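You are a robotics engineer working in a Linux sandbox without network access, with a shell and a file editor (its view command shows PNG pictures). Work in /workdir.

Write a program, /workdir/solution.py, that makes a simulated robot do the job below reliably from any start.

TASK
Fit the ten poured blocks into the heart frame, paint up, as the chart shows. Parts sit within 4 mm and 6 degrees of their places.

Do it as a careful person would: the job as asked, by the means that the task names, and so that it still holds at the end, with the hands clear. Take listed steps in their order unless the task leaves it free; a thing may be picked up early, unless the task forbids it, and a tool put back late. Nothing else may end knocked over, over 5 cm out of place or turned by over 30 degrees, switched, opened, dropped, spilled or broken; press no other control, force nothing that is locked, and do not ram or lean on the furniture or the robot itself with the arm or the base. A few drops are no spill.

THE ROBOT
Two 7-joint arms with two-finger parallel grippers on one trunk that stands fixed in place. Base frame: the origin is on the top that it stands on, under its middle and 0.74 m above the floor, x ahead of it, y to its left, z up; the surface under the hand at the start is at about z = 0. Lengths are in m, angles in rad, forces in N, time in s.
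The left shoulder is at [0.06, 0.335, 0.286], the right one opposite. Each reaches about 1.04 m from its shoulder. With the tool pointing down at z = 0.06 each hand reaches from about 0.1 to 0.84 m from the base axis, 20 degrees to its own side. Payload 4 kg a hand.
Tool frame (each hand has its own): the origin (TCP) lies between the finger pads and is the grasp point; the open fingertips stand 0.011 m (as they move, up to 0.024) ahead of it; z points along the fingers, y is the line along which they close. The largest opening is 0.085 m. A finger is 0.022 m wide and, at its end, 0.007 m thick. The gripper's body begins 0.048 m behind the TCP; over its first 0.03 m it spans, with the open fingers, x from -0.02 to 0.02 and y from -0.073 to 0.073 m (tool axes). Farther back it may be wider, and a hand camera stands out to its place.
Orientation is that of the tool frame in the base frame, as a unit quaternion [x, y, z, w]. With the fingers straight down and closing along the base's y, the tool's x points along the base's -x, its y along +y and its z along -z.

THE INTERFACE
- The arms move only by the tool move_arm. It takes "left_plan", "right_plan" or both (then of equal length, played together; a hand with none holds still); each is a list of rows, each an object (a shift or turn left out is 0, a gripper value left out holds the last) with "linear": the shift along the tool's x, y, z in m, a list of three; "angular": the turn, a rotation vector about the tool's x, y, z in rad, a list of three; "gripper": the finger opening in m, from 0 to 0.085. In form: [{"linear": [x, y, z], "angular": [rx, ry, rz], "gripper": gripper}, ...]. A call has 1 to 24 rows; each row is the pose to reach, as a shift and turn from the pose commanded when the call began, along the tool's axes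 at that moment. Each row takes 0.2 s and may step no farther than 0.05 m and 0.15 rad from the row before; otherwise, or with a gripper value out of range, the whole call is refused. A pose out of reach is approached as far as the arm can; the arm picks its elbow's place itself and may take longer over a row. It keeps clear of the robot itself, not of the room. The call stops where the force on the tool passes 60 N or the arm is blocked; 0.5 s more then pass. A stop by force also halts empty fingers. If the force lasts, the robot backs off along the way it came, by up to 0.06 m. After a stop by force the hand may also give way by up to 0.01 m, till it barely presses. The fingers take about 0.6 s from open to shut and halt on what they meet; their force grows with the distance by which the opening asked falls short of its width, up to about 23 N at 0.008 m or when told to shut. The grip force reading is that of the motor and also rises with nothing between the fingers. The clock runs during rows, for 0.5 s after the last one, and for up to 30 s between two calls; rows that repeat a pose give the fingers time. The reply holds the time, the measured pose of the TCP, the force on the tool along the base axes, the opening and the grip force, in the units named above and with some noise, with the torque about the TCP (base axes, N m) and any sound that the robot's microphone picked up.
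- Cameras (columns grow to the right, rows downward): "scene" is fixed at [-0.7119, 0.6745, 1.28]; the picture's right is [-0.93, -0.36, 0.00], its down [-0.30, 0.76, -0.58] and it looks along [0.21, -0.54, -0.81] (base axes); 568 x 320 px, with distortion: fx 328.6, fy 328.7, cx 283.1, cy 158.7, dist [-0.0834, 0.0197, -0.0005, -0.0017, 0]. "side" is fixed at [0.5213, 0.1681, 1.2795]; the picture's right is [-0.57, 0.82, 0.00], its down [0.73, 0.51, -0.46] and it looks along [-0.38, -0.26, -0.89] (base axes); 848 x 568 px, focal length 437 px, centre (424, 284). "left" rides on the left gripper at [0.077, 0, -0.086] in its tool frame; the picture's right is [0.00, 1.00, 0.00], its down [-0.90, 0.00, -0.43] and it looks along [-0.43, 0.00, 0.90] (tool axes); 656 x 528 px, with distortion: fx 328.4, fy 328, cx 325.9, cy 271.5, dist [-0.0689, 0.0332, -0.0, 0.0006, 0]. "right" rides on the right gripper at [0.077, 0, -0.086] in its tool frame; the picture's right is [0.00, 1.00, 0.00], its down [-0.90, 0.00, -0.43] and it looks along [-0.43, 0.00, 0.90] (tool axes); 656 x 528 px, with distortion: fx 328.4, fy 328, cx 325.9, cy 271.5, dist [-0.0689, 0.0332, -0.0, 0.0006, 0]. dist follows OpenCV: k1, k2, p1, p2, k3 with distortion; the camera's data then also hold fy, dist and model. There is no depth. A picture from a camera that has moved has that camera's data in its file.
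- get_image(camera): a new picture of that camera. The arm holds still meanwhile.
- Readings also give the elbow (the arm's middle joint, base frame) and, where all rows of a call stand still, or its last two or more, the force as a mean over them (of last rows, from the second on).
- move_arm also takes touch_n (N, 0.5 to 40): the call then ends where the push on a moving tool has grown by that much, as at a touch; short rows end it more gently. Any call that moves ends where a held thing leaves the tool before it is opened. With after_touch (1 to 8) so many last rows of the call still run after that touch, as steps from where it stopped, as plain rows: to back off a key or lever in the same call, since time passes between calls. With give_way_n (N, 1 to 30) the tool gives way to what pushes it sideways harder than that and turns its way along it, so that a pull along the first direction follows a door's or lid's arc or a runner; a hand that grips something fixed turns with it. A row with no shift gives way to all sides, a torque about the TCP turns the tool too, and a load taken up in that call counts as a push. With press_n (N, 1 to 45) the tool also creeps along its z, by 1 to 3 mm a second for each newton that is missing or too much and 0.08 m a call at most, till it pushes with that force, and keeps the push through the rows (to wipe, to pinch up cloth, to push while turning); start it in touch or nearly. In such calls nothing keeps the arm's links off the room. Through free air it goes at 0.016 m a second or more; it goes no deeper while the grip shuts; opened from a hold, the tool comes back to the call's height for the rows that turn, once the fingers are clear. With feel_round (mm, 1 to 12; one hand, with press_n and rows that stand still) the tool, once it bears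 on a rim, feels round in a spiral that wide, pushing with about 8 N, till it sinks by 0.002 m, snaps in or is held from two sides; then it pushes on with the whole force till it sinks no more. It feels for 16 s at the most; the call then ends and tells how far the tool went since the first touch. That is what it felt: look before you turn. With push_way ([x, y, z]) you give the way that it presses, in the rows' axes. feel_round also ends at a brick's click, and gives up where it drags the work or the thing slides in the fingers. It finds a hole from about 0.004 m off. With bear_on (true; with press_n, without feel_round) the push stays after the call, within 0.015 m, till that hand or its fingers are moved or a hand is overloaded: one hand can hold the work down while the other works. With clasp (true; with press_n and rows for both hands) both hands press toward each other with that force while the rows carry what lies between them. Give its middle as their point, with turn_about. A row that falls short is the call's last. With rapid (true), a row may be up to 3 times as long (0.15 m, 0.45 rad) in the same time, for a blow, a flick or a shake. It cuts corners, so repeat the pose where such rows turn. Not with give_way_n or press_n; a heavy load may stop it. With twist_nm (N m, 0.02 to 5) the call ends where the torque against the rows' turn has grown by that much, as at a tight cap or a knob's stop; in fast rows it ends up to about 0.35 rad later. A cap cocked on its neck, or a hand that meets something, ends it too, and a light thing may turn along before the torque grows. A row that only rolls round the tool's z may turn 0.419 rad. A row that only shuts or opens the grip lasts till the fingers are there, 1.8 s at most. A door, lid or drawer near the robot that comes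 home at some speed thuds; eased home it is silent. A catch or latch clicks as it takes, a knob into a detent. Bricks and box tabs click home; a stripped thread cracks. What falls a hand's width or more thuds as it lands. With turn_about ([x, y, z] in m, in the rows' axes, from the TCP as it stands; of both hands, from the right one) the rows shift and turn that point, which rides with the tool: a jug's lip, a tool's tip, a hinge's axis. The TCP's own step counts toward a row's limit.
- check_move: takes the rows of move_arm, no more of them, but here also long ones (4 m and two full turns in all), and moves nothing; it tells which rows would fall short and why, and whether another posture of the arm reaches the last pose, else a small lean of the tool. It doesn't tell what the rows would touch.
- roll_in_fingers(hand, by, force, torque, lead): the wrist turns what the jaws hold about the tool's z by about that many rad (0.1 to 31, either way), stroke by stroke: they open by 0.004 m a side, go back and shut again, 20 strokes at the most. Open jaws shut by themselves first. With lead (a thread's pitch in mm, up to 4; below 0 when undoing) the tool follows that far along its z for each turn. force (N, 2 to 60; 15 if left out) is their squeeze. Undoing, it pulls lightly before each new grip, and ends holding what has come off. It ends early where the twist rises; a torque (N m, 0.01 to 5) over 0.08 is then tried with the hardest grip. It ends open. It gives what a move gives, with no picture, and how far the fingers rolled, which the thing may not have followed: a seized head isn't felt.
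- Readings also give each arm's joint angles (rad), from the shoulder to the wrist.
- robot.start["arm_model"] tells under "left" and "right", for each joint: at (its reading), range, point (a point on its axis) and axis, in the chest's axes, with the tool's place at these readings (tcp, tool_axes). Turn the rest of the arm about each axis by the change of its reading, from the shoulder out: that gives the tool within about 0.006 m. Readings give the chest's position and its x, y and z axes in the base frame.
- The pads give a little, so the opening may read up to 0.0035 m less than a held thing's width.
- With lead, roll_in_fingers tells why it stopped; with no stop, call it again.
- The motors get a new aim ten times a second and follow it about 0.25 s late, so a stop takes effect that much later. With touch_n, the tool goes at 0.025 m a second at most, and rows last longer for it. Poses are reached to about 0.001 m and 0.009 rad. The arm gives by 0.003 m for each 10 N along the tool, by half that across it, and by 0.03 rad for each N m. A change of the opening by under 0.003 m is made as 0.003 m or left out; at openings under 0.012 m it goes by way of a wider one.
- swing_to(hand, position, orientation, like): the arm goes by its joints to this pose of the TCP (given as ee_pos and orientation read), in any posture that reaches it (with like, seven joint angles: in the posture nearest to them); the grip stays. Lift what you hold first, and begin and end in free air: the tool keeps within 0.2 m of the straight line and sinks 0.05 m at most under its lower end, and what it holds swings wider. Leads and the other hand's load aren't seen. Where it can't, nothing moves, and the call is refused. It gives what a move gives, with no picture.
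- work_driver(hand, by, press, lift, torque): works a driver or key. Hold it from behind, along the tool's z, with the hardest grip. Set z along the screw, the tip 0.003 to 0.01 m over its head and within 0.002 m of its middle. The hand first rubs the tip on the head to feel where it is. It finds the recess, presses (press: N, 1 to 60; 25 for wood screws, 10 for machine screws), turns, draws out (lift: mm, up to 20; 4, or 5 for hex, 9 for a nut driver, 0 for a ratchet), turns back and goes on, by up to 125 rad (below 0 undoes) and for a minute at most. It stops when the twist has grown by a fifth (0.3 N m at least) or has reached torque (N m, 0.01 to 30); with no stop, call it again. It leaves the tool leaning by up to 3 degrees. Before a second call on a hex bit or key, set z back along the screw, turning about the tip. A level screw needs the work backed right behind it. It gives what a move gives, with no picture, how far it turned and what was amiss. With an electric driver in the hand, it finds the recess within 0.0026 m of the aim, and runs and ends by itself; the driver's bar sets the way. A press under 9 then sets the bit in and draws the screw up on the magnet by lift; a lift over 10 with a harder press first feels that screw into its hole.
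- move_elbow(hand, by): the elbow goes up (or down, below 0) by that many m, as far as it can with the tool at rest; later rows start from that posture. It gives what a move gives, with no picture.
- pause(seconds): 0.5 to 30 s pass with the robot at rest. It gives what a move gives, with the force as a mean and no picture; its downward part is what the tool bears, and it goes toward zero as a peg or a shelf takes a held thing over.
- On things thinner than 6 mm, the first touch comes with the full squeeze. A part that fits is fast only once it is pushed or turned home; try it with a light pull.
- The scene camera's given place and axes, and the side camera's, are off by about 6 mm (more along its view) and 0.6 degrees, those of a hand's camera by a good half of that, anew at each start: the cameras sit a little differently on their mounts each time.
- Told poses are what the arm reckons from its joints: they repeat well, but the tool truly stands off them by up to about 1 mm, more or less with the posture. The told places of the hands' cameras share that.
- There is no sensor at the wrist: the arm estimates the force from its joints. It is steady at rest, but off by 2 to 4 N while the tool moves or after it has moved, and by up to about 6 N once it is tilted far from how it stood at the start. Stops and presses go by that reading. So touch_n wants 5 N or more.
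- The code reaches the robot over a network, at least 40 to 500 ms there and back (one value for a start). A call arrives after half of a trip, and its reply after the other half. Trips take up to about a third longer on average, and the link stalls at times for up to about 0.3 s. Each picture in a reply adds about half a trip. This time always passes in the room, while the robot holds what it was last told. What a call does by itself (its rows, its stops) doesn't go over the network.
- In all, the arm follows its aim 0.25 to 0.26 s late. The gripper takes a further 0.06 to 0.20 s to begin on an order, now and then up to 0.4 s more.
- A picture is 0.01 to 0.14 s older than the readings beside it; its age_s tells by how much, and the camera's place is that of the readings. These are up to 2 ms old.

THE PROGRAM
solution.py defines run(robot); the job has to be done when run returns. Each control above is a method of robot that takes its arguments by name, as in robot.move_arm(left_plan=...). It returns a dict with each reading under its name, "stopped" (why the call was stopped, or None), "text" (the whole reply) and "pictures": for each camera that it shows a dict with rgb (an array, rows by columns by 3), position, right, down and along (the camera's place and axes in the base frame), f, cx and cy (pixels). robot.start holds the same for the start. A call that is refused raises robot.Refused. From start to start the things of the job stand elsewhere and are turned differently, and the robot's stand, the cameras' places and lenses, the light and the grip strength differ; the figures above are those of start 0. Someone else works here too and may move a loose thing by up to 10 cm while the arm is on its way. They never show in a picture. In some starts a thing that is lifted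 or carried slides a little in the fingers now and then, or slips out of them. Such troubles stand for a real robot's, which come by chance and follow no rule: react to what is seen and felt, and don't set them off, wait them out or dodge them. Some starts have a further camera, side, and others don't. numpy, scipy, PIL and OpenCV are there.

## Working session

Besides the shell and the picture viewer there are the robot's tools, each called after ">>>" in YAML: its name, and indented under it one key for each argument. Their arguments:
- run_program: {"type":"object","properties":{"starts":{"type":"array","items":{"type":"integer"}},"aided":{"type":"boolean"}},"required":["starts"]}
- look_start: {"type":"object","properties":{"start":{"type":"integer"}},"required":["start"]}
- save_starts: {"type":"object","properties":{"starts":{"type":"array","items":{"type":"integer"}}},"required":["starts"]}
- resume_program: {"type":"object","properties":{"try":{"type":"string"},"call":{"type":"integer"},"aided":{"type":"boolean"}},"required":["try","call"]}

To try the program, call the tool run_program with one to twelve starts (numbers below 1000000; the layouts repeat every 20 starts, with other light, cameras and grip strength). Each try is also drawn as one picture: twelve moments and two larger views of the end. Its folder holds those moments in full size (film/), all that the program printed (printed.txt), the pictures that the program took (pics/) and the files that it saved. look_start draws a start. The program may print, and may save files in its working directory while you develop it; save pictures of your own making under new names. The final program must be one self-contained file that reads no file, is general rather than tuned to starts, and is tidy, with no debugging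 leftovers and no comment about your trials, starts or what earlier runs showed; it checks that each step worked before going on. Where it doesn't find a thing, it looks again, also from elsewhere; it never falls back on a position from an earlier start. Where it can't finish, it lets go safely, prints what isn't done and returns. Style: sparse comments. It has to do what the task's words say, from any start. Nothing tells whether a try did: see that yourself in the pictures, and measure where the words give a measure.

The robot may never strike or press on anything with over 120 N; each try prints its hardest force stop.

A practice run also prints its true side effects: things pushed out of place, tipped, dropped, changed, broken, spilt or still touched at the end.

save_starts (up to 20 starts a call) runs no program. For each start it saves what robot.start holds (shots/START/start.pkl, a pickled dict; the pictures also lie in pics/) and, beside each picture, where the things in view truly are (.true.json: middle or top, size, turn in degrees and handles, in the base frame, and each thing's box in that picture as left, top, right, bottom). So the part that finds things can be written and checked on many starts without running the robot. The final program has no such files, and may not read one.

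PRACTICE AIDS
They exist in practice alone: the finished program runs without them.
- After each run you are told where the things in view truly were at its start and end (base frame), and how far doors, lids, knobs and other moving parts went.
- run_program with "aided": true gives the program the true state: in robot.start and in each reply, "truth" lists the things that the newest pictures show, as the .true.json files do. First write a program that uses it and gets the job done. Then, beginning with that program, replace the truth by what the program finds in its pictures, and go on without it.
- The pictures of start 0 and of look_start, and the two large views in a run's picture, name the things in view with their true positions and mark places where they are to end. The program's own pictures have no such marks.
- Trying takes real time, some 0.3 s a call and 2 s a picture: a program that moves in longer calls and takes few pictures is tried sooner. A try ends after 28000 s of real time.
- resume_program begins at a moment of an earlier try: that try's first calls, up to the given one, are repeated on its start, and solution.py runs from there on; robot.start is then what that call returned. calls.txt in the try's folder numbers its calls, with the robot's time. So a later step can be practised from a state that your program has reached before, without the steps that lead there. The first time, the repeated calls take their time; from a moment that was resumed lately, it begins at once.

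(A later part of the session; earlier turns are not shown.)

```bash
cd /workdir && cat dev/p1_geometry.py dev/p3_arm.py
```

```text
"""Fits the ten poured blocks into the heart frame, paint up, in the chart's order.

The paint pattern is read from the chart, and each block is known and measured by it. A block is
lowered into the frame where it has most room, slid home, and checked after it is let go.
"""
import itertools
from collections import Counter, namedtuple
from contextlib import suppress
from functools import partial

import cv2
import numpy as np
from numpy.lib.stride_tricks import sliding_window_view
from numpy.linalg import inv, norm
from scipy.optimize import least_squares
from scipy.spatial import ConvexHull, cKDTree
from scipy.spatial.transform import Rotation

MM = 0.001

# The puzzle, in the frame's axes: origin in the middle of its top, y toward the lobes.
FRAME_HALF = np.array([108, 102]) * MM
FRAME_TOP, RECESS = 29 * MM, 9 * MM
LOBE, LOBE_RADIUS = np.array([37.1, 29.05]) * MM, 52.9 * MM
WIDTH, KERF, WALL_GAP = 35 * MM, 0.7 * MM, 1.1 * MM
DRIP = 10 * MM  # how far the paint has run down the sides
LOW, MEDIUM, TALL = 20 * MM, 31 * MM, 42 * MM
# A cut is its y in the middle of the strip (mm) and its slope.
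PIECES = (
    ("left low block", -2, None, None, LOW),
    ("right low block", 2, None, None, LOW),
    ("upper left medium block", -1, (43.0, 0.389), None, MEDIUM),
    ("middle left medium block", -1, (-1.2, -0.358), (43.0, 0.389), MEDIUM),
    ("lower left medium block", -1, None, (-1.2, -0.358), MEDIUM),
    ("upper right medium block", 1, (37.4, 0.418), None, MEDIUM),
    ("middle right medium block", 1, (-5.4, 0.475), (37.4, 0.418), MEDIUM),
    ("lower right medium block", 1, None, (-5.4, 0.475), MEDIUM),
    ("upper tall block", 0, (5.3, 0.504), None, TALL),
    ("lower tall block", 0, None, (5.3, 0.504), TALL),
)

# The chart, in its own axes: origin in the middle of the drawn heart, z out of the card.
CHART_SCALE, CHART_LINE = 1.374, 0.42 * MM
CHART_SLOPE, CHART_HEART_Z, CHART_DEPTH = np.radians(62), 0.127, 0.193
CHART_CARD = (-0.15, 0.27), (-0.144, 0.156)


def pose(xyz=(0, 0, 0), yaw=0.0, pitch=0.0, roll=0.0):
    T = np.eye(4)
    T[:3, :3] = Rotation.from_euler("ZYX", [yaw, pitch, roll]).as_matrix()
    T[:3, 3] = xyz
    return T


def from_twist(v):
    T = np.eye(4)
    T[:3, :3] = Rotation.from_rotvec(v[3:]).as_matrix()
    T[:3, 3] = v[:3]
    return T


def to_twist(T):
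    return np.r_[T[:3, 3], Rotation.from_matrix(T[:3, :3]).as_rotvec()]


def apply(T, points):
    """Carries points (3D, or 2D ones in the plane z = 0) by T."""
    points = np.asarray(points, float)
    return points @ T[:3, :points.shape[-1]].T + T[:3, 3]


def yaw_of(T):
    return np.arctan2(T[1, 0], T[0, 0])


def tilt_of(T):
    return np.arccos(np.clip(T[2, 2], -1, 1))


def wrap(angle):
    return (angle + np.pi) % (2 * np.pi) - np.pi


def levelled(T, z):
    return pose((T[0, 3], T[1, 3], z), yaw_of(T))


def lifted(T, dz):
    return pose((0, 0, dz)) @ T


def turned(vector, axis, angle):
    return Rotation.from_rotvec(axis * angle / (norm(axis) + 1e-12)).apply(vector)


def grid(xs, ys):
    return np.stack(np.meshgrid(xs, ys), -1)


def at_z(points, z):
    return np.c_[points, np.full(len(points), z)]


def heart_outline(inset):
    r = LOBE_RADIUS - inset
    angles = np.linspace(-np.pi / 4, np.arccos(-LOBE[0] / r), 36)
    lobe = LOBE + r * np.c_[np.cos(angles), np.sin(angles)]
    return np.vstack([[0, LOBE[1] - LOBE[0] - r * np.sqrt(2)], lobe, lobe[-2::-1] * [-1, 1]])


def clip(polygon, normal, limit):
    """The part of a polygon where normal . p <= limit."""
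    over = polygon @ normal - limit
    kept = []
    for a, b, da, db in zip(polygon, np.roll(polygon, -1, 0), over, np.roll(over, -1)):
        if da <= 0:
            kept.append(a)
        if da * db < 0:
            kept.append(a + (b - a) * da / (da - db))
    return np.array(kept)


def outside(polygon, points):
    """Signed distance of 2D points from a polygon, positive outside it."""
    edge = np.roll(polygon, -1, 0) - polygon
    dx, dy = points[..., None, 0] - polygon[:, 0], points[..., None, 1] - polygon[:, 1]
    t = np.clip((dx * edge[:, 0] + dy * edge[:, 1]) / (edge ** 2).sum(1), 0, 1)
    distance = np.sqrt(((dx - t * edge[:, 0]) ** 2 + (dy - t * edge[:, 1]) ** 2).min(-1))
    crossed = ((dy >= 0) != (dy >= edge[:, 1])) & ((dy * edge[:, 0] - dx * edge[:, 1]) * edge[:, 1] > 0)
    return np.where(crossed.sum(-1) % 2, -distance, distance)


def along(polygon, step, corner=0.0):
    """Points and outward normals round an anticlockwise polygon, kept that far from its corners."""
    edge = np.roll(polygon, -1, 0) - polygon
    length = norm(edge, axis=1)
    way = edge / length[:, None]
    ends = np.r_[0, np.cumsum(length)]
    s = np.arange(step / 2, ends[-1], step)
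    corners = ends[:-1][(way * np.roll(way, 1, 0)).sum(1) < 0.95]
    s = s[np.abs(wrap((s[:, None] - corners) * 2 * np.pi / ends[-1])).min(1) * ends[-1] / (2 * np.pi) >= corner]
    k = np.searchsorted(ends, s) - 1
    return polygon[k] + way[k] * (s - ends[k])[:, None], way[k][:, ::-1] * [1, -1]


def within(polygon, step):
    points = grid(*[np.arange(a + step / 2, b, step) for a, b in zip(polygon.min(0), polygon.max(0))]).reshape(-1, 2)
    return points[outside(polygon, points) < 0]


def wall(polygon, height, step):
    """Points and outward normals on a wall that hangs down from a polygon."""
    rim, normals = along(polygon, step)
    count = round(height / step)
    return (np.vstack([at_z(rim, -height * (k + 0.5) / count) for k in range(count)]),
            np.tile(at_z(normals, 0), (count, 1)))


OPENING = heart_outline(0)
FRAME_OUTLINE = FRAME_HALF * np.array([[-1, -1], [1, -1], [1, 1], [-1, 1]])


# A way to pinch a block: the line of closing, the width along it, and the area for the pads.
Pinch = namedtuple("Pinch", "across width area")


class Block:
    """A piece of the heart. Its origin is on its top, midway between its parallel sides."""
    CELLS = (1.2 * MM, 0.5 * MM)

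    def __init__(self, name, strip, lower, upper, height):
        self.name, self.strip, self.height = name, strip, height
        x = strip * (WIDTH + KERF)
        outline = heart_outline(WALL_GAP)
        for side in (1, -1):
            if strip != 2 * side:
                outline = clip(outline, np.array([side, 0]), side * x + WIDTH / 2)
        for side, cut in ((-1, lower), (1, upper)):
            if cut:
                normal = side * np.array([-cut[1], 1]) / np.hypot(1, cut[1])
                outline = clip(outline, normal, normal @ [x, cut[0] * MM] - KERF / 2)
        ends = LOBE[1] - 11 * MM, LOBE[1] + 11 * MM
        if abs(strip) < 2:
            sides = [outline[np.abs(outline[:, 0] - x - s * WIDTH / 2) < 1e-6, 1] for s in (1, -1)]
            ends = max(s.min() for s in sides), min(s.max() for s in sides)
        self.home = pose((x, np.mean(ends), height - RECESS))
        self.outline = outline - self.home[:2, 3]
        self.rim = np.vstack([self.outline, along(self.outline, 3 * MM)[0]])
        low, high = self.outline.min(0), self.outline.max(0)
        self.grids = [grid(np.arange(low[0], high[0], c), np.arange(low[1], high[1], c)) for c in self.CELLS]
        self.depths = [-outside(self.outline, g) for g in self.grids]
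        cap = within(self.outline, 6 * MM)
        self.shell = np.vstack([at_z(cap, 0), at_z(cap, -height)] + [at_z(self.rim, -height * k / 5) for k in range(6)])

        # It can be pinched by its sides, by top and bottom, or by two opposite edges.
        length, diagonal = ends[1] - ends[0], np.hypot(WIDTH, height)
        flank = within(np.array([[-1, -1], [1, -1], [1, 0], [-1, 0]]) * [length / 2, height], self.CELLS[1])
        section = at_z(self.grids[1][self.depths[1] > 0], -height / 2)
        spine = at_z(grid([0], np.arange(-length / 2, length / 2, self.CELLS[1]))[:, 0], -height / 2)
        self.pinches = [Pinch(np.array([1, 0, 0]), WIDTH, np.c_[np.zeros(len(flank)), flank]),
                        Pinch(np.array([0, 0, 1]), height, section),
                        *(Pinch(np.array([WIDTH, 0, z]) / diagonal, diagonal, spine) for z in (height, -height))]
        self.centre = section.mean(0)
        hull = ConvexHull(self.outline)
        self.normals = np.vstack([[0, 0, -1], [0, 0, 1], at_z(hull.equations[:, :2], 0)])
        self.radii = ((self.corners(np.eye(4)) - self.centre) @ self.normals.T).max(0)
        lengths = norm(np.diff(self.outline[hull.simplices], axis=1)[:, 0], axis=1)
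        self.sides = [k for k in 2 + np.flatnonzero(lengths > 20 * MM) if self.face_toward(self.normals[k]) == k]
        self.paint = self.pose = self.last_seen = None
        self.awkward_spots, self.turn_overs, self.misfits = [], Counter(), 0

    def corners(self, T, depth=None):
        return apply(T, np.vstack([at_z(self.outline, 0), at_z(self.outline, -(depth or self.height))]))

    def gap(self, T, points):
        """The least signed distance between the block at T and these points."""
        local = apply(inv(T), points)
        local = local[norm(local, axis=1) < 0.1]
        over = np.c_[outside(self.outline, local[:, :2]), np.abs(local[:, 2] + self.height / 2) - self.height / 2]
        return (norm(np.maximum(over, 0), axis=1) + np.minimum(over.max(1), 0)).min(initial=np.inf)

    def face_toward(self, way):
        """The face that lies this way from the centre: the one it settles on, if that way is down."""
        return np.argmax(self.normals @ way / self.radii)

    def set_on(self, down):
        """Its pose on the table, over the origin, with this direction of its own pointing down."""
        T = np.eye(4)
        T[:3, :3] = Rotation.align_vectors([[0, 0, -1]], [down])[0].as_matrix()
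        T[:3, 3] = -np.r_[apply(T, self.centre)[:2], self.corners(T)[:, 2].min()]
        return T

    def pinch_poses(self, up, pinch, lean, shift, depth):
        """The tool's poses, in the block's axes, for a pinch from above that overlaps by about that depth."""
        across, width, area = pinch
        down = across * (up @ across) - up
        down = turned(down / norm(down), across, lean)
        sideways = np.cross(across, down)
        middle = area.mean(0) + shift * sideways
        covered = (area - middle)[np.abs((area - middle) @ sideways) < 11 * MM]
        if not len(covered):
            return
        depth_per_cell = self.CELLS[1] ** 2 / (np.ptp(covered @ sideways) + self.CELLS[1])
        count = min(int(depth / depth_per_cell), len(covered) - 1)
        tip = np.sort(covered @ down)[count] + depth - count * depth_per_cell
        for flip in (1, -1):
            T = pose(middle + down * (tip - finger_reach(width)))
            T[:3, :3] = np.c_[flip * sideways, flip * across, down]
            yield T


def finger_reach(opening):
    """How far the fingertips stand ahead of the TCP."""
    return 11 * MM + np.sqrt((57.15 * MM) ** 2 - (opening / 2 - 5.6 * MM) ** 2) - 43.64 * MM


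def finger_boxes(opening):
    """Boxes (low corner, high corner) round the two fingers, in the tool's axes."""
    y, z = opening / 2 / MM, finger_reach(opening) / MM
    right = np.array([[[-11, y, z - 7], [11, y + 7.5, z]],
                      [[-11, y, z - 36], [11, y + 14, z - 7]],
                      [[-18, y - 4, z - 68], [18, y + 33, z - 36]]]) * MM
    return np.vstack([right, np.sort(right * [1, -1, 1], axis=1)])


def finger_parts(opening):
    """Convex sets of points that cover what the hand's camera sees of the fingers."""
    y, z = opening / 2 / MM, finger_reach(opening) / MM
    pad = [(y + 1, z - 1), (y + 7, z - 1), (y + 12, z - 11), (y + 12, z - 40), (y + 1, z - 40)]
    links = [(y + 1, z - 38), (y + 13, z - 38), (y + 33, z - 43), (y + 48, z - 80), (8, z - 80)]
    return [np.array([(x, side * b, c) for x in (-11, 11) for b, c in part]) * MM
            for side in (1, -1) for part in (pad, links)]


BODY_BOXES = np.array([[[-20, -70, -95], [20, 70, -48]],
                       [[-56, -18, -120], [-28, 18, -79]],
                       [[-39, -25, -150], [39, 25, -94]], [[-25, -39, -150], [25, 39, -94]],
                       [[-46, -30, -340], [46, 30, -150]], [[-30, -46, -340], [30, 46, -150]],
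                       [[30, -8, -124], [70, 8, -100]], [[63, -22, -114], [100, 22, -79]],
                       [[30, -46, -205], [82, 46, -126]]]) * MM


def box_gap(boxes, points):
    """Least signed distance between points and boxes."""
    if not len(points):
        return np.inf
    over = np.maximum(boxes[:, None, 0] - points, points - boxes[:, None, 1])
    return (norm(np.maximum(over, 0), axis=2) + np.minimum(over.max(2), 0)).min()


# A stance is the tool's x, y, z, its yaw (unwound), its lean about the line of closing and its roll.
DOWN = np.diag([-1.0, 1.0, -1.0, 1.0])
UPPER_ARM, FOREARM, WRIST = 0.421, 0.314, 0.31
REACH = 0.25, 0.72


class Setback(Exception):
    """A step did not work; it may be tried again."""


def tool_at(stance):
    return pose(stance[:3], *stance[3:]) @ DOWN


def stance_of(tool):
    return np.r_[tool[:3, 3], Rotation.from_matrix((tool @ DOWN)[:3, :3]).as_euler("ZYX")]


def shifted(stance, shift):
    return stance + np.r_[shift, 0, 0, 0]


def raised(stance, dz):
    return shifted(stance, (0, 0, dz))


def backed(stance, distance):
    """The stance drawn upward along the faces of the pads."""
    across = tool_at(stance)[:3, 1]
    way = [0, 0, 1] - across * across[2]
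    return shifted(stance, way * distance / norm(way))


def apart(a, b):
    return max(np.abs(a - b)[:3].max(), 0.1 * np.abs(a - b)[3:].max())


def stance_for(T, held):
    """The stance that brings a thing, held at that pose in the tool, to the pose T."""
    stance = stance_of(T @ inv(held))
    if abs(stance[5]) < 0.03:
        stance[5] = 0
    return shifted(stance, T[:3, 3] - (tool_at(stance) @ held)[:3, 3])


def in_steps(stances, step, turn):
    steps = []
    for a, b in zip(stances, stances[1:]):
        count = int(max(norm((b - a)[:3]) / step, norm((b - a)[3:]) / turn) + 0.999)
        steps.extend(np.linspace(a, b, max(count, 1) + 1)[1:])
    return steps


class Arm:
    def __init__(self, robot, name):
        self.robot, self.name, self.side = robot, name, 1 if name == "left" else -1
        joints = np.array(robot.start["arm_model"][name]["point"]) + robot.start["chest position"]
        self.shoulder = np.r_[joints[0, :2], joints[1, 2]]
        self.read(robot.start)
        picture = robot.start["pictures"][name]
        camera = pose(picture["position"])
        camera[:3, :3] = Rotation.from_matrix(np.c_[picture["right"], picture["down"], picture["along"]]).as_matrix()
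        self.mount = self.told_mount = inv(self.tool) @ camera
        self.calibrated = self.stuck = False

    def read(self, reply, near=None):
        """Takes in a reply; the yaw is unwound like that of a near stance, or else by the last joint."""
        self.tool = pose(reply[self.name + "_ee_pos"])
        self.tool[:3, :3] = Rotation.from_quat(reply[self.name + "_orientation"]).as_matrix()
        self.opening = reply[self.name + "_grip_width"]
        self.joints = reply[self.name + "_joint angles"]
        self.stance = self.unwound(stance_of(self.tool), self.joints[6] if near is None else self.winding(near))

    def wrist(self, stance):
        return apply(tool_at(stance), [0, 0, -WRIST]) - self.shoulder

    def winding(self, stance):
        """The angle that the last joint takes, roughly."""
        x, y, _ = self.wrist(stance)
        return np.pi - self.side * (stance[3] - np.arctan2(y, x))

    def posture(self, stance):
        """The joint angles for a stance, with the elbow on top and the forearm rolled least."""
        x, y, z = wrist = self.wrist(stance)
        elbow = np.arccos(np.clip((wrist @ wrist - UPPER_ARM ** 2 - FOREARM ** 2) / (2 * UPPER_ARM * FOREARM), -1, 1))
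        lift = np.arctan2(np.hypot(x, y), z) - np.arctan2(FOREARM * np.sin(elbow), UPPER_ARM + FOREARM * np.cos(elbow))
        hand = pose(yaw=np.arctan2(y, x), pitch=lift + elbow).T @ tool_at(stance)
        sign, rough = np.copysign(1, hand[0, 2]), self.winding(stance)
        roll = np.arctan2(sign * hand[1, 2], sign * hand[0, 2])
        twist = np.pi + self.side * np.arctan2(sign * hand[2, 1], -sign * hand[2, 0])
        bend = sign * np.arccos(np.clip(hand[2, 2], -1, 1))
        return np.array([-self.side * np.arctan2(y, x), lift, 0, elbow, self.side * roll, bend, rough + wrap(twist - rough)])

    def unwound(self, stance, winding=0.0):
        turns = np.round((self.winding(stance) - winding) / (2 * np.pi))
        return stance + [0, 0, 0, self.side * 2 * np.pi * turns, 0, 0]

    def onward(self, stance):
        """The stance, wound as the arm now is."""
        return self.unwound(stance, self.winding(self.stance))

    def upright(self, point, winding):
        """A stance with the fingers straight down, as near to the point as the arm reaches."""
        way = point[:2] - self.shoulder[:2]
        rise = point[2] + WRIST - self.shoulder[2]
        radius = np.clip(norm(way), REACH[0] + 0.02, np.sqrt((REACH[1] - 0.03) ** 2 - rise ** 2))
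        yaw = np.arctan2(way[1], way[0]) + self.side * (np.pi - winding)
        return np.r_[self.shoulder[:2] + way * radius / norm(way), point[2], yaw, 0, 0]

    def spare_reach(self, stance):
        return min(norm(self.wrist(stance)) - REACH[0], REACH[1] - norm(self.wrist(stance)))

    def strain(self, stance):
        """How awkward a stance is; infinite where it is out of reach."""
        spare = self.spare_reach(stance)
        if spare < 0:
            return np.inf
        way, (*_, roll, bend, twist) = self.wrist(stance)[:2], self.posture(stance)
        past_mast = norm(self.shoulder[:2] + way * np.clip(-self.shoulder[:2] @ way / (way @ way), 0, 1))
        past_other_arm = norm(self.shoulder[:2] * [0, 2] + way)
        excess = [0.05 - spare, 0.14 - past_mast, 0.2 - past_other_arm,
                  0.2 - np.sin(bend) * np.cos(roll), abs(bend) - 1.85, abs(twist) - 2.6]
        return np.maximum(excess, 0) @ [20, 60, 30, 4, 5, 5]

    def arc(self, start, goal, bulge):
        """Stances round the shoulder from one stance to another."""
        ends = [stance[:2] - self.shoulder[:2] for stance in (start, goal)]
        t = np.linspace(0, 1, 7)
        radius = np.interp(t, [0, 1], [norm(end) for end in ends]) + bulge * np.sin(np.pi * t)
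        angle = np.interp(t, [0, 1], [np.arctan2(end[1], end[0]) for end in ends])
        stances = np.linspace(start, goal, len(t))
        stances[:, :2] = self.shoulder[:2] + radius[:, None] * np.c_[np.cos(angle), np.sin(angle)]
        return stances

    def rows(self, stances, **extra):
        rows, last = [], np.zeros(3)
        for stance in stances:
            twist = to_twist(inv(self.tool) @ tool_at(stance))
            axis = twist[3:] / (norm(twist[3:]) + 1e-12)
            last = twist[3:] + axis * 2 * np.pi * np.round((last - twist[3:]) @ axis / (2 * np.pi))
            rows.append(dict(linear=twist[:3].tolist(), angular=last.tolist(), **extra))
        return {self.name + "_plan": rows}

    def reaches(self, stances):
        picked = [stances[int(k)] for k in np.linspace(0, len(stances) - 1, min(len(stances), 24)).round()]
        try:
            return "fall short" not in self.robot.check_move(**self.rows(picked))["text"]
        except self.robot.Refused:
            return False

    def follow(self, stances, step=0.04, opening=None, **guards):
        """Moves through the stances; tells whether the arm got there without being stopped."""
        extra = {} if opening is None else {"gripper": float(opening)}
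        turn, faults = min(0.125, 8 * step), 0
        while len(stances) and faults < 3:
            steps = in_steps([self.stance, *stances], step, turn)
            try:
                reply = self.robot.move_arm(**self.rows(steps[:23], **extra), **guards)
            except self.robot.Refused:
                turn, faults = 0.6 * turn, faults + 1
                continue
            now, stances = steps[:23], steps[23:]
            self.read(reply, now[len(now) // 2])
            if reply["stopped"]:
                return False
            if apart(self.stance, now[-1]) > 0.008:
                reached = np.argmin([apart(self.stance, stance) for stance in now])
                faults += 1 if apart(self.stance, now[reached]) < 0.02 else 3
                stances = now[reached:] + stances
        self.stuck |= faults >= 3
        return faults < 3

    def straighten(self):
        """Brings the arm back to its usual posture, if its elbow has sunk or its wrist has turned over."""
        if abs(self.joints[2]) > 0.9:
            with suppress(self.robot.Refused):
                self.read(self.robot.move_elbow(hand=self.name, by=0.3), self.stance)
        if not (self.stuck or abs(self.joints[2]) > 1.4 or np.sin(self.joints[5]) * np.cos(self.joints[4]) < -0.2
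                or self.joints[5] < -0.3):
            return
        self.follow([raised(self.stance, max(0.33 - self.stance[2], 0))])
        for spot in (self.stance[:2], (0.3, 0.3 * self.side)):
            goal = self.upright(np.r_[spot, 0.36], 0)
            turn = Rotation.from_matrix(tool_at(goal)[:3, :3]).as_quat()
            with suppress(self.robot.Refused):
                self.read(self.robot.swing_to(hand=self.name, position=goal[:3].tolist(), orientation=turn.tolist(),
                                              like=self.posture(goal).tolist()))
                self.stuck = False
                return

    def grip(self, opening):
        self.read(self.robot.move_arm(**{self.name + "_plan": [{"gripper": float(opening)}] * 2}), self.stance)

    def view(self):
        picture = self.robot.get_image(camera=self.name)["pictures"][self.name]
        return View(picture, self.mount, self.tool, self.opening)


def fit_mount(told, sightings):
    """The camera's pose on the tool, from pairs of the tool's pose and the frame's pose in the camera."""
    corners = FRAME_OUTLINE * 0.7
    first = sightings[0][0] @ told @ sightings[0][1]

    def misfit(v):
        frame = apply(pose((v[6], v[7], FRAME_TOP), v[8]), corners)
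        errors = [(apply(tool @ told @ from_twist(v[:6]) @ seen, corners) - frame) / [1, 1, 2] for tool, seen in sightings]
        return np.r_[np.ravel(errors), v[:3] * 0.15, v[3:6] * 0.08] / MM

    best = least_squares(misfit, np.r_[np.zeros(6), first[:2, 3], yaw_of(first)], x_scale=0.01)
    return told @ from_twist(best.x[:6]), np.sqrt((best.fun[:-6] ** 2).mean()) * MM
```

```bash
cd /workdir && cat dev/p4_scene.py
```

```text
TOLERANCE = 3.5 * MM, np.radians(5)
WORK_RADIUS = 0.53  # farther from the frame, things belong to other work
# How far a block's pose may stray from the one expected: three shifts and three turns.
FLAT = np.array([0.005, 0.005, 0.0001, 0.002, 0.002, 0.1])
LEVEL = np.array([0.005, 0.005, 0.0004, 0.004, 0.004, 0.1])
ANY_TILT = np.array([0.01, 0.01, 0.01, 0.15, 0.15, 0.2])
GRIPPED = np.array([0.001, 0.003, 0.0001, 0.002, 0.002, 0.02])
SLID = np.array([0.001, 0.002, 0.004, 0.15, 0.005, 0.02])


def post(x, y, radius, height):
    angles = np.arange(16) * np.pi / 8
    ring = [x, y] + radius * np.c_[np.cos(angles), np.sin(angles)]
    return np.vstack([at_z(ring, z) for z in np.arange(height, 0, -0.015)] + [[x, y, height]])


def frame_surface(step):
    """Points on the frame's pale top, and on its bare wood."""
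    plate = within(FRAME_OUTLINE, step)
    hollow = outside(OPENING, plate) < 0
    top = at_z(np.vstack([plate[~hollow], along(OPENING, step / 2)[0]]), 0)
    return top, np.vstack([at_z(plate[hollow], -RECESS), wall(OPENING, RECESS, step)[0], wall(FRAME_OUTLINE, FRAME_TOP, step)[0]])


class Scene:
    """Where the things are, as far as the pictures have shown."""
    FRAME_SHELL = np.vstack(frame_surface(6 * MM))

    def __init__(self, shoulders):
        self.blocks = [Block(*piece) for piece in PIECES]
        self.frame = self.chart = self.search = self.held = None
        self.frame_seen = False
        self.measured = set()
        self.strangers = []
        self.fixed = self.stands = np.vstack([post(0, 0, 0.05, 0.13)] + [post(x, y, 0.05, z) for x, y, z in shoulders])

    def set_chart(self, chart):
        self.chart = chart
        card = apply(chart, grid(*[np.linspace(*span, 24) for span in CHART_CARD]).reshape(-1, 2))
        back = apply(pose(yaw=yaw_of(chart)), [0, 1, 0])
        behind = card + back * (CHART_DEPTH - (card @ back - (card @ back).min()))[:, None] * (1 - card[:, 2:] / card[:, 2].max())
        self.chart_shell = np.vstack([card, behind, (card + behind) / 2])
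        self.fixed = np.vstack([self.stands, self.chart_shell])

    def standing(self, but=None):
        return [b for b in self.blocks if b.pose is not None and b is not but and b is not self.held]

    def in_frame(self, but=None):
        return [b for b in self.standing(but) if self.on_frame(b.pose[:3, 3])]

    def on_frame(self, point):
        return self.frame is not None and (np.abs(apply(inv(self.frame), point)[:2]) < FRAME_HALF).all()

    def lose(self, block):
        if block.pose is not None:
            block.pose, block.last_seen = None, apply(block.pose, block.centre)

    def level(self, block):
        """Whether the block stands paint up, on the table or in the recess."""
        return block.pose is not None and self.resting(block, block.pose) is not block.pose

    def placed(self, block):
        if not self.level(block) or block is self.held:
            return False
        off = inv(self.frame @ block.home) @ block.pose
        middle = (block.outline.min(0) + block.outline.max(0)) / 2
        shift = apply(off, middle)[:2] - middle
        return norm(shift) < TOLERANCE[0] and abs(yaw_of(off)) < TOLERANCE[1]

    def obstacles(self, but=None):
        points = [self.fixed] + [apply(b.pose, b.shell) for b in self.standing(but)]
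        points += [post(*spot[:2], 0.035, spot[2] + 0.015) for spot in self.strangers]
        return np.vstack(points + ([] if self.frame is None else [apply(self.frame, self.FRAME_SHELL)]))

    def mask(self, view, block=None):
        """Where the picture is not hidden by the hand or by blocks that reach higher than this one."""
        level = FRAME_TOP if block is None else block.pose[2, 3] + 3 * MM
        others = [b for b in self.blocks if b.pose is not None and b is not block and b.pose[2, 3] > level]
        solids = [b.corners(b.pose, min(b.height, b.pose[2, 3] - level + 3 * MM)) for b in others]
        solids += [b.corners(b.pose) for b in self.standing(block) if not self.level(b)]
        return view.hide(view.free, solids)

    def observe(self, view, calibrated):
        self.measured = set()
        self.track_frame(view, calibrated)
        for block in self.standing() if calibrated else []:
            self.track_block(view, block)
        known = self.standing()
        if self.search is not None:
            self.find_blocks(view)
        for block in self.standing() if calibrated else []:
            if block not in known:
                self.track_block(view, block)

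    def track_frame(self, view, calibrated):
        """Takes the frame's pose from a close view of it, and from any view that shows it elsewhere."""
        loose = 1.0 if calibrated else 6.0
        fit, self.frame_seen = None, False
        if self.frame is not None:
            fit = fit_frame(view, self.frame, self.mask(view), loose, not calibrated)
            if fit.seen < 0.2:
                return
        if fit is None or fit.score < 0.6:
            solids = [b.corners(inv(self.frame) @ b.pose, b.height - RECESS) for b in self.in_frame()]
            free = view.hide(view.free, [self.held.corners(self.held.pose)] if self.held else [])
            fit = search_frame(view, free, solids, loose)
        if fit is None or fit.spread[:2].max() > 1.5 * MM * loose:
            return
        close = (fit.spread[:2].max() < 0.42 * MM and norm((view.tool - fit.pose)[:2, 3]) < 0.13
                 and view.pixel_size(fit.pose) < 1 * MM)
        moved = self.frame is None or np.abs(apply(inv(self.frame) @ fit.pose, OPENING)[:, :2] - OPENING).max() > 6 * MM
        if close or moved or not calibrated:
            for block in self.in_frame():
                block.pose = fit.pose @ inv(self.frame) @ block.pose
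            self.frame, self.frame_seen = fit.pose, True

    def resting(self, block, T):
        """The pose with its height and tilt set right, if the block stands on the table or in the recess."""
        if self.on_frame(T[:3, 3]):
            level = self.frame @ levelled(inv(self.frame) @ T, block.height - RECESS)
        else:
            level = levelled(T, block.height)
        return level if tilt_of(T) < 0.4 and np.abs(apply(inv(level) @ T, block.outline)[:, 2]).max() < 5.5 * MM else T

    def track_block(self, view, block):
        framed = self.on_frame(block.pose[:3, 3])
        near = view.pixel_size(block.pose) < 0.9 * MM
        if tilt_of(block.pose) > 0.6 or framed and not (self.frame_seen and near):
            return
        mask = self.mask(view, block)
        fit = fit_paint(view, block, self.resting(block, block.pose), FLAT if framed else LEVEL, mask)
        if near and fit.score < 0.96 and fit.seen > 0.7:
            free = fit_paint(view, block, block.pose, ANY_TILT, mask)
            if free.score > fit.score + 0.04 and self.resting(block, free.pose) is free.pose:
                fit = free
        if fit.score > 0.8 and fit.seen > 0.5:
            block.pose = fit.pose
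            if near:
                self.measured.add(block)
        elif fit.score < 0.55 and fit.seen > 0.8 and near and self.level(block):
            maybe_covered = framed and (self.held or any(b.pose is None for b in self.blocks))
            if not maybe_covered:
                self.lose(block)

    def unknown_spots(self, view, bare=False):
        """The places of the painted things in the picture that are not known; with bare, of the wooden ones."""
        solids = [b.corners(b.pose) for b in self.blocks if b.pose is not None] + [self.chart_shell]
        if bare:
            solids.append(apply(self.frame, self.FRAME_SHELL))
            found = tone(cv2.GaussianBlur(view.rgb, (0, 0), 1.5), view.cast()) > 0.6
        else:
            found = view.redness() > 0.5
        found = cv2.morphologyEx(found * view.hide(view.free, solids, 9), cv2.MORPH_OPEN, np.ones((2 + 5 * bare,) * 2))
        size = max(int(0.012 * view.f[0] / view.pose[2, 3]), 3)
        count, labels = cv2.connectedComponents(cv2.dilate(found, cv2.getStructuringElement(cv2.MORPH_ELLIPSE, (size, size))))
        spots = []
        for label in range(1, count):
            pixels = np.argwhere((labels == label) & (found > 0))[:, ::-1]
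            points = view.on_level(pixels, MEDIUM)
            spot = (points.min(0) + points.max(0)) / 2
            area = len(pixels) * (view.pixel_size(pose(spot)) / MM) ** 2
            if (600 < area < 7000 if bare else area > 120) and -0.045 < spot[0] < 0.72 and abs(spot[1]) < 0.72:
                spots.append(spot)
        return spots

    def find_blocks(self, view):
        for spot in self.unknown_spots(view):
            missing = [b for b in self.blocks if b.pose is None]
            if missing:
                self.identify(view, view.project(spot), missing)
        missing = [b for b in self.blocks if b.pose is None]
        spots = self.unknown_spots(view) if missing else []
        if any(b.last_seen is not None for b in missing):
            spots += [s for s in self.unknown_spots(view, True) if all(norm(s - spot) > 0.05 for spot in spots)]
        unseen = [s for s in self.strangers if not view.sample(view.project(post(*s[:2], 0.02, s[2])[None]), view.free).all()]
        known = [b.pose[:3, 3] for b in self.standing()] + spots
        self.strangers = spots + [s for s in unseen if missing and all(norm((s - k)[:2]) > 0.04 for k in known)]

    def identify(self, view, pixel, missing):
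        floor = FRAME_TOP - RECESS / 2 if self.on_frame(view.on_level(pixel, MEDIUM + FRAME_TOP)) else 0
        guesses = []
        for height in {b.height for b in missing}:
            spot = view.on_level(pixel, floor + height)
            guesses += self.search.guesses(view, spot, [b for b in missing if b.height == height])
        guesses.sort(key=lambda guess: -guess[0])
        sigma = ANY_TILT if floor else LEVEL * 4
        fits = [(fit_paint(view, block, T, sigma, view.free), block) for _, block, T in guesses[:5]]
        fit, block = max(fits, key=lambda pair: pair[0].score * (pair[0].seen > 0.7))
        if fit.score > 0.88 and fit.seen > 0.7:
            block.pose = self.resting(block, fit.pose)

    def surfaces(self, spot):
        """Close-set points on the known things round a spot, and their tones."""
        top, wood = (apply(self.frame, points) for points in frame_surface(0.7 * MM))
        parts = [(top, np.zeros(len(top))), (wood, np.full(len(wood), WOOD))]
        for block in self.standing():
            if norm((block.pose[:3, 3] - spot)[:2]) < 0.25:
                points, _, tones = skin(block, 0.7 * MM)
                parts.append((apply(block.pose, points), tones))
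        return [np.concatenate(column) for column in zip(*parts)]

    def find_fallen(self, views, spot, wanted):
        """Fits the missing blocks, whichever way up, to what is unknown round the spot."""
        while wanted.pose is None:
            search = SolidSearch(views, spot, *self.surfaces(spot))
            missing = [wanted] + [b for b in self.blocks if b.pose is None and b is not wanted][:2]
            score, T, block = max(((*search.fit(b), b) for b in missing), key=lambda fit: fit[0])
            if score < 0.13:
                return
            block.pose = self.resting(block, T)
            self.strangers = [s for s in self.strangers if norm((s - apply(T, block.centre))[:2]) > 0.06]

    def gaps(self, block, offsets):
        """The least gap round a block that is set into the frame at these offsets from its place."""
        places = block.home[:2, 3] + offsets[:, None]
        gaps = [-outside(OPENING, block.rim + places), outside(block.outline, OPENING - places)]
        for other in self.in_frame(block):
            outline = apply(inv(self.frame) @ other.pose, other.outline)[:, :2]
            if outside(outline, block.rim + block.home[:2, 3]).min() < 0.015:
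                gaps += [outside(outline, block.rim + places), outside(block.outline, outline - places)]
        return np.hstack(gaps).min(1)

    def best_offset(self, block, span, merit):
        best = np.zeros(2)
        for step, count in ((span / 6, 6), (span / 24, 4)):
            offsets = best + grid(*[np.arange(-count, count + 1) * step] * 2).reshape(-1, 2)
            gaps = self.gaps(block, offsets)
            k = merit(offsets, gaps).argmax()
            best = offsets[k]
        return best, gaps[k]

    def entry(self, block):
        """The offset at which a block has most room to go in, and that room."""
        return self.best_offset(block, 6 * MM, lambda offsets, gaps: np.minimum(gaps, 3 * MM) - 0.08 * norm(offsets, axis=1))

    def seat(self, block):
        """The offset at which a block leaves most room for those still to come."""
        later = [b for b in self.blocks if b.strip == block.strip and b is not block and not self.placed(b)]
        away = np.sign(sum(np.sign(block.home[1, 3] - b.home[1, 3]) for b in later))
        push = np.array([np.sign(block.strip), 0.6 * away])

        def merit(offsets, gaps):
            distance = norm(offsets, axis=1)
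            return (offsets @ push - 0.15 * distance + 6 * np.minimum(gaps - 0.15 * MM, 0)
                    - 3 * np.maximum(distance - 2.3 * MM, 0))

        return self.best_offset(block, 3 * MM, merit)[0]
```

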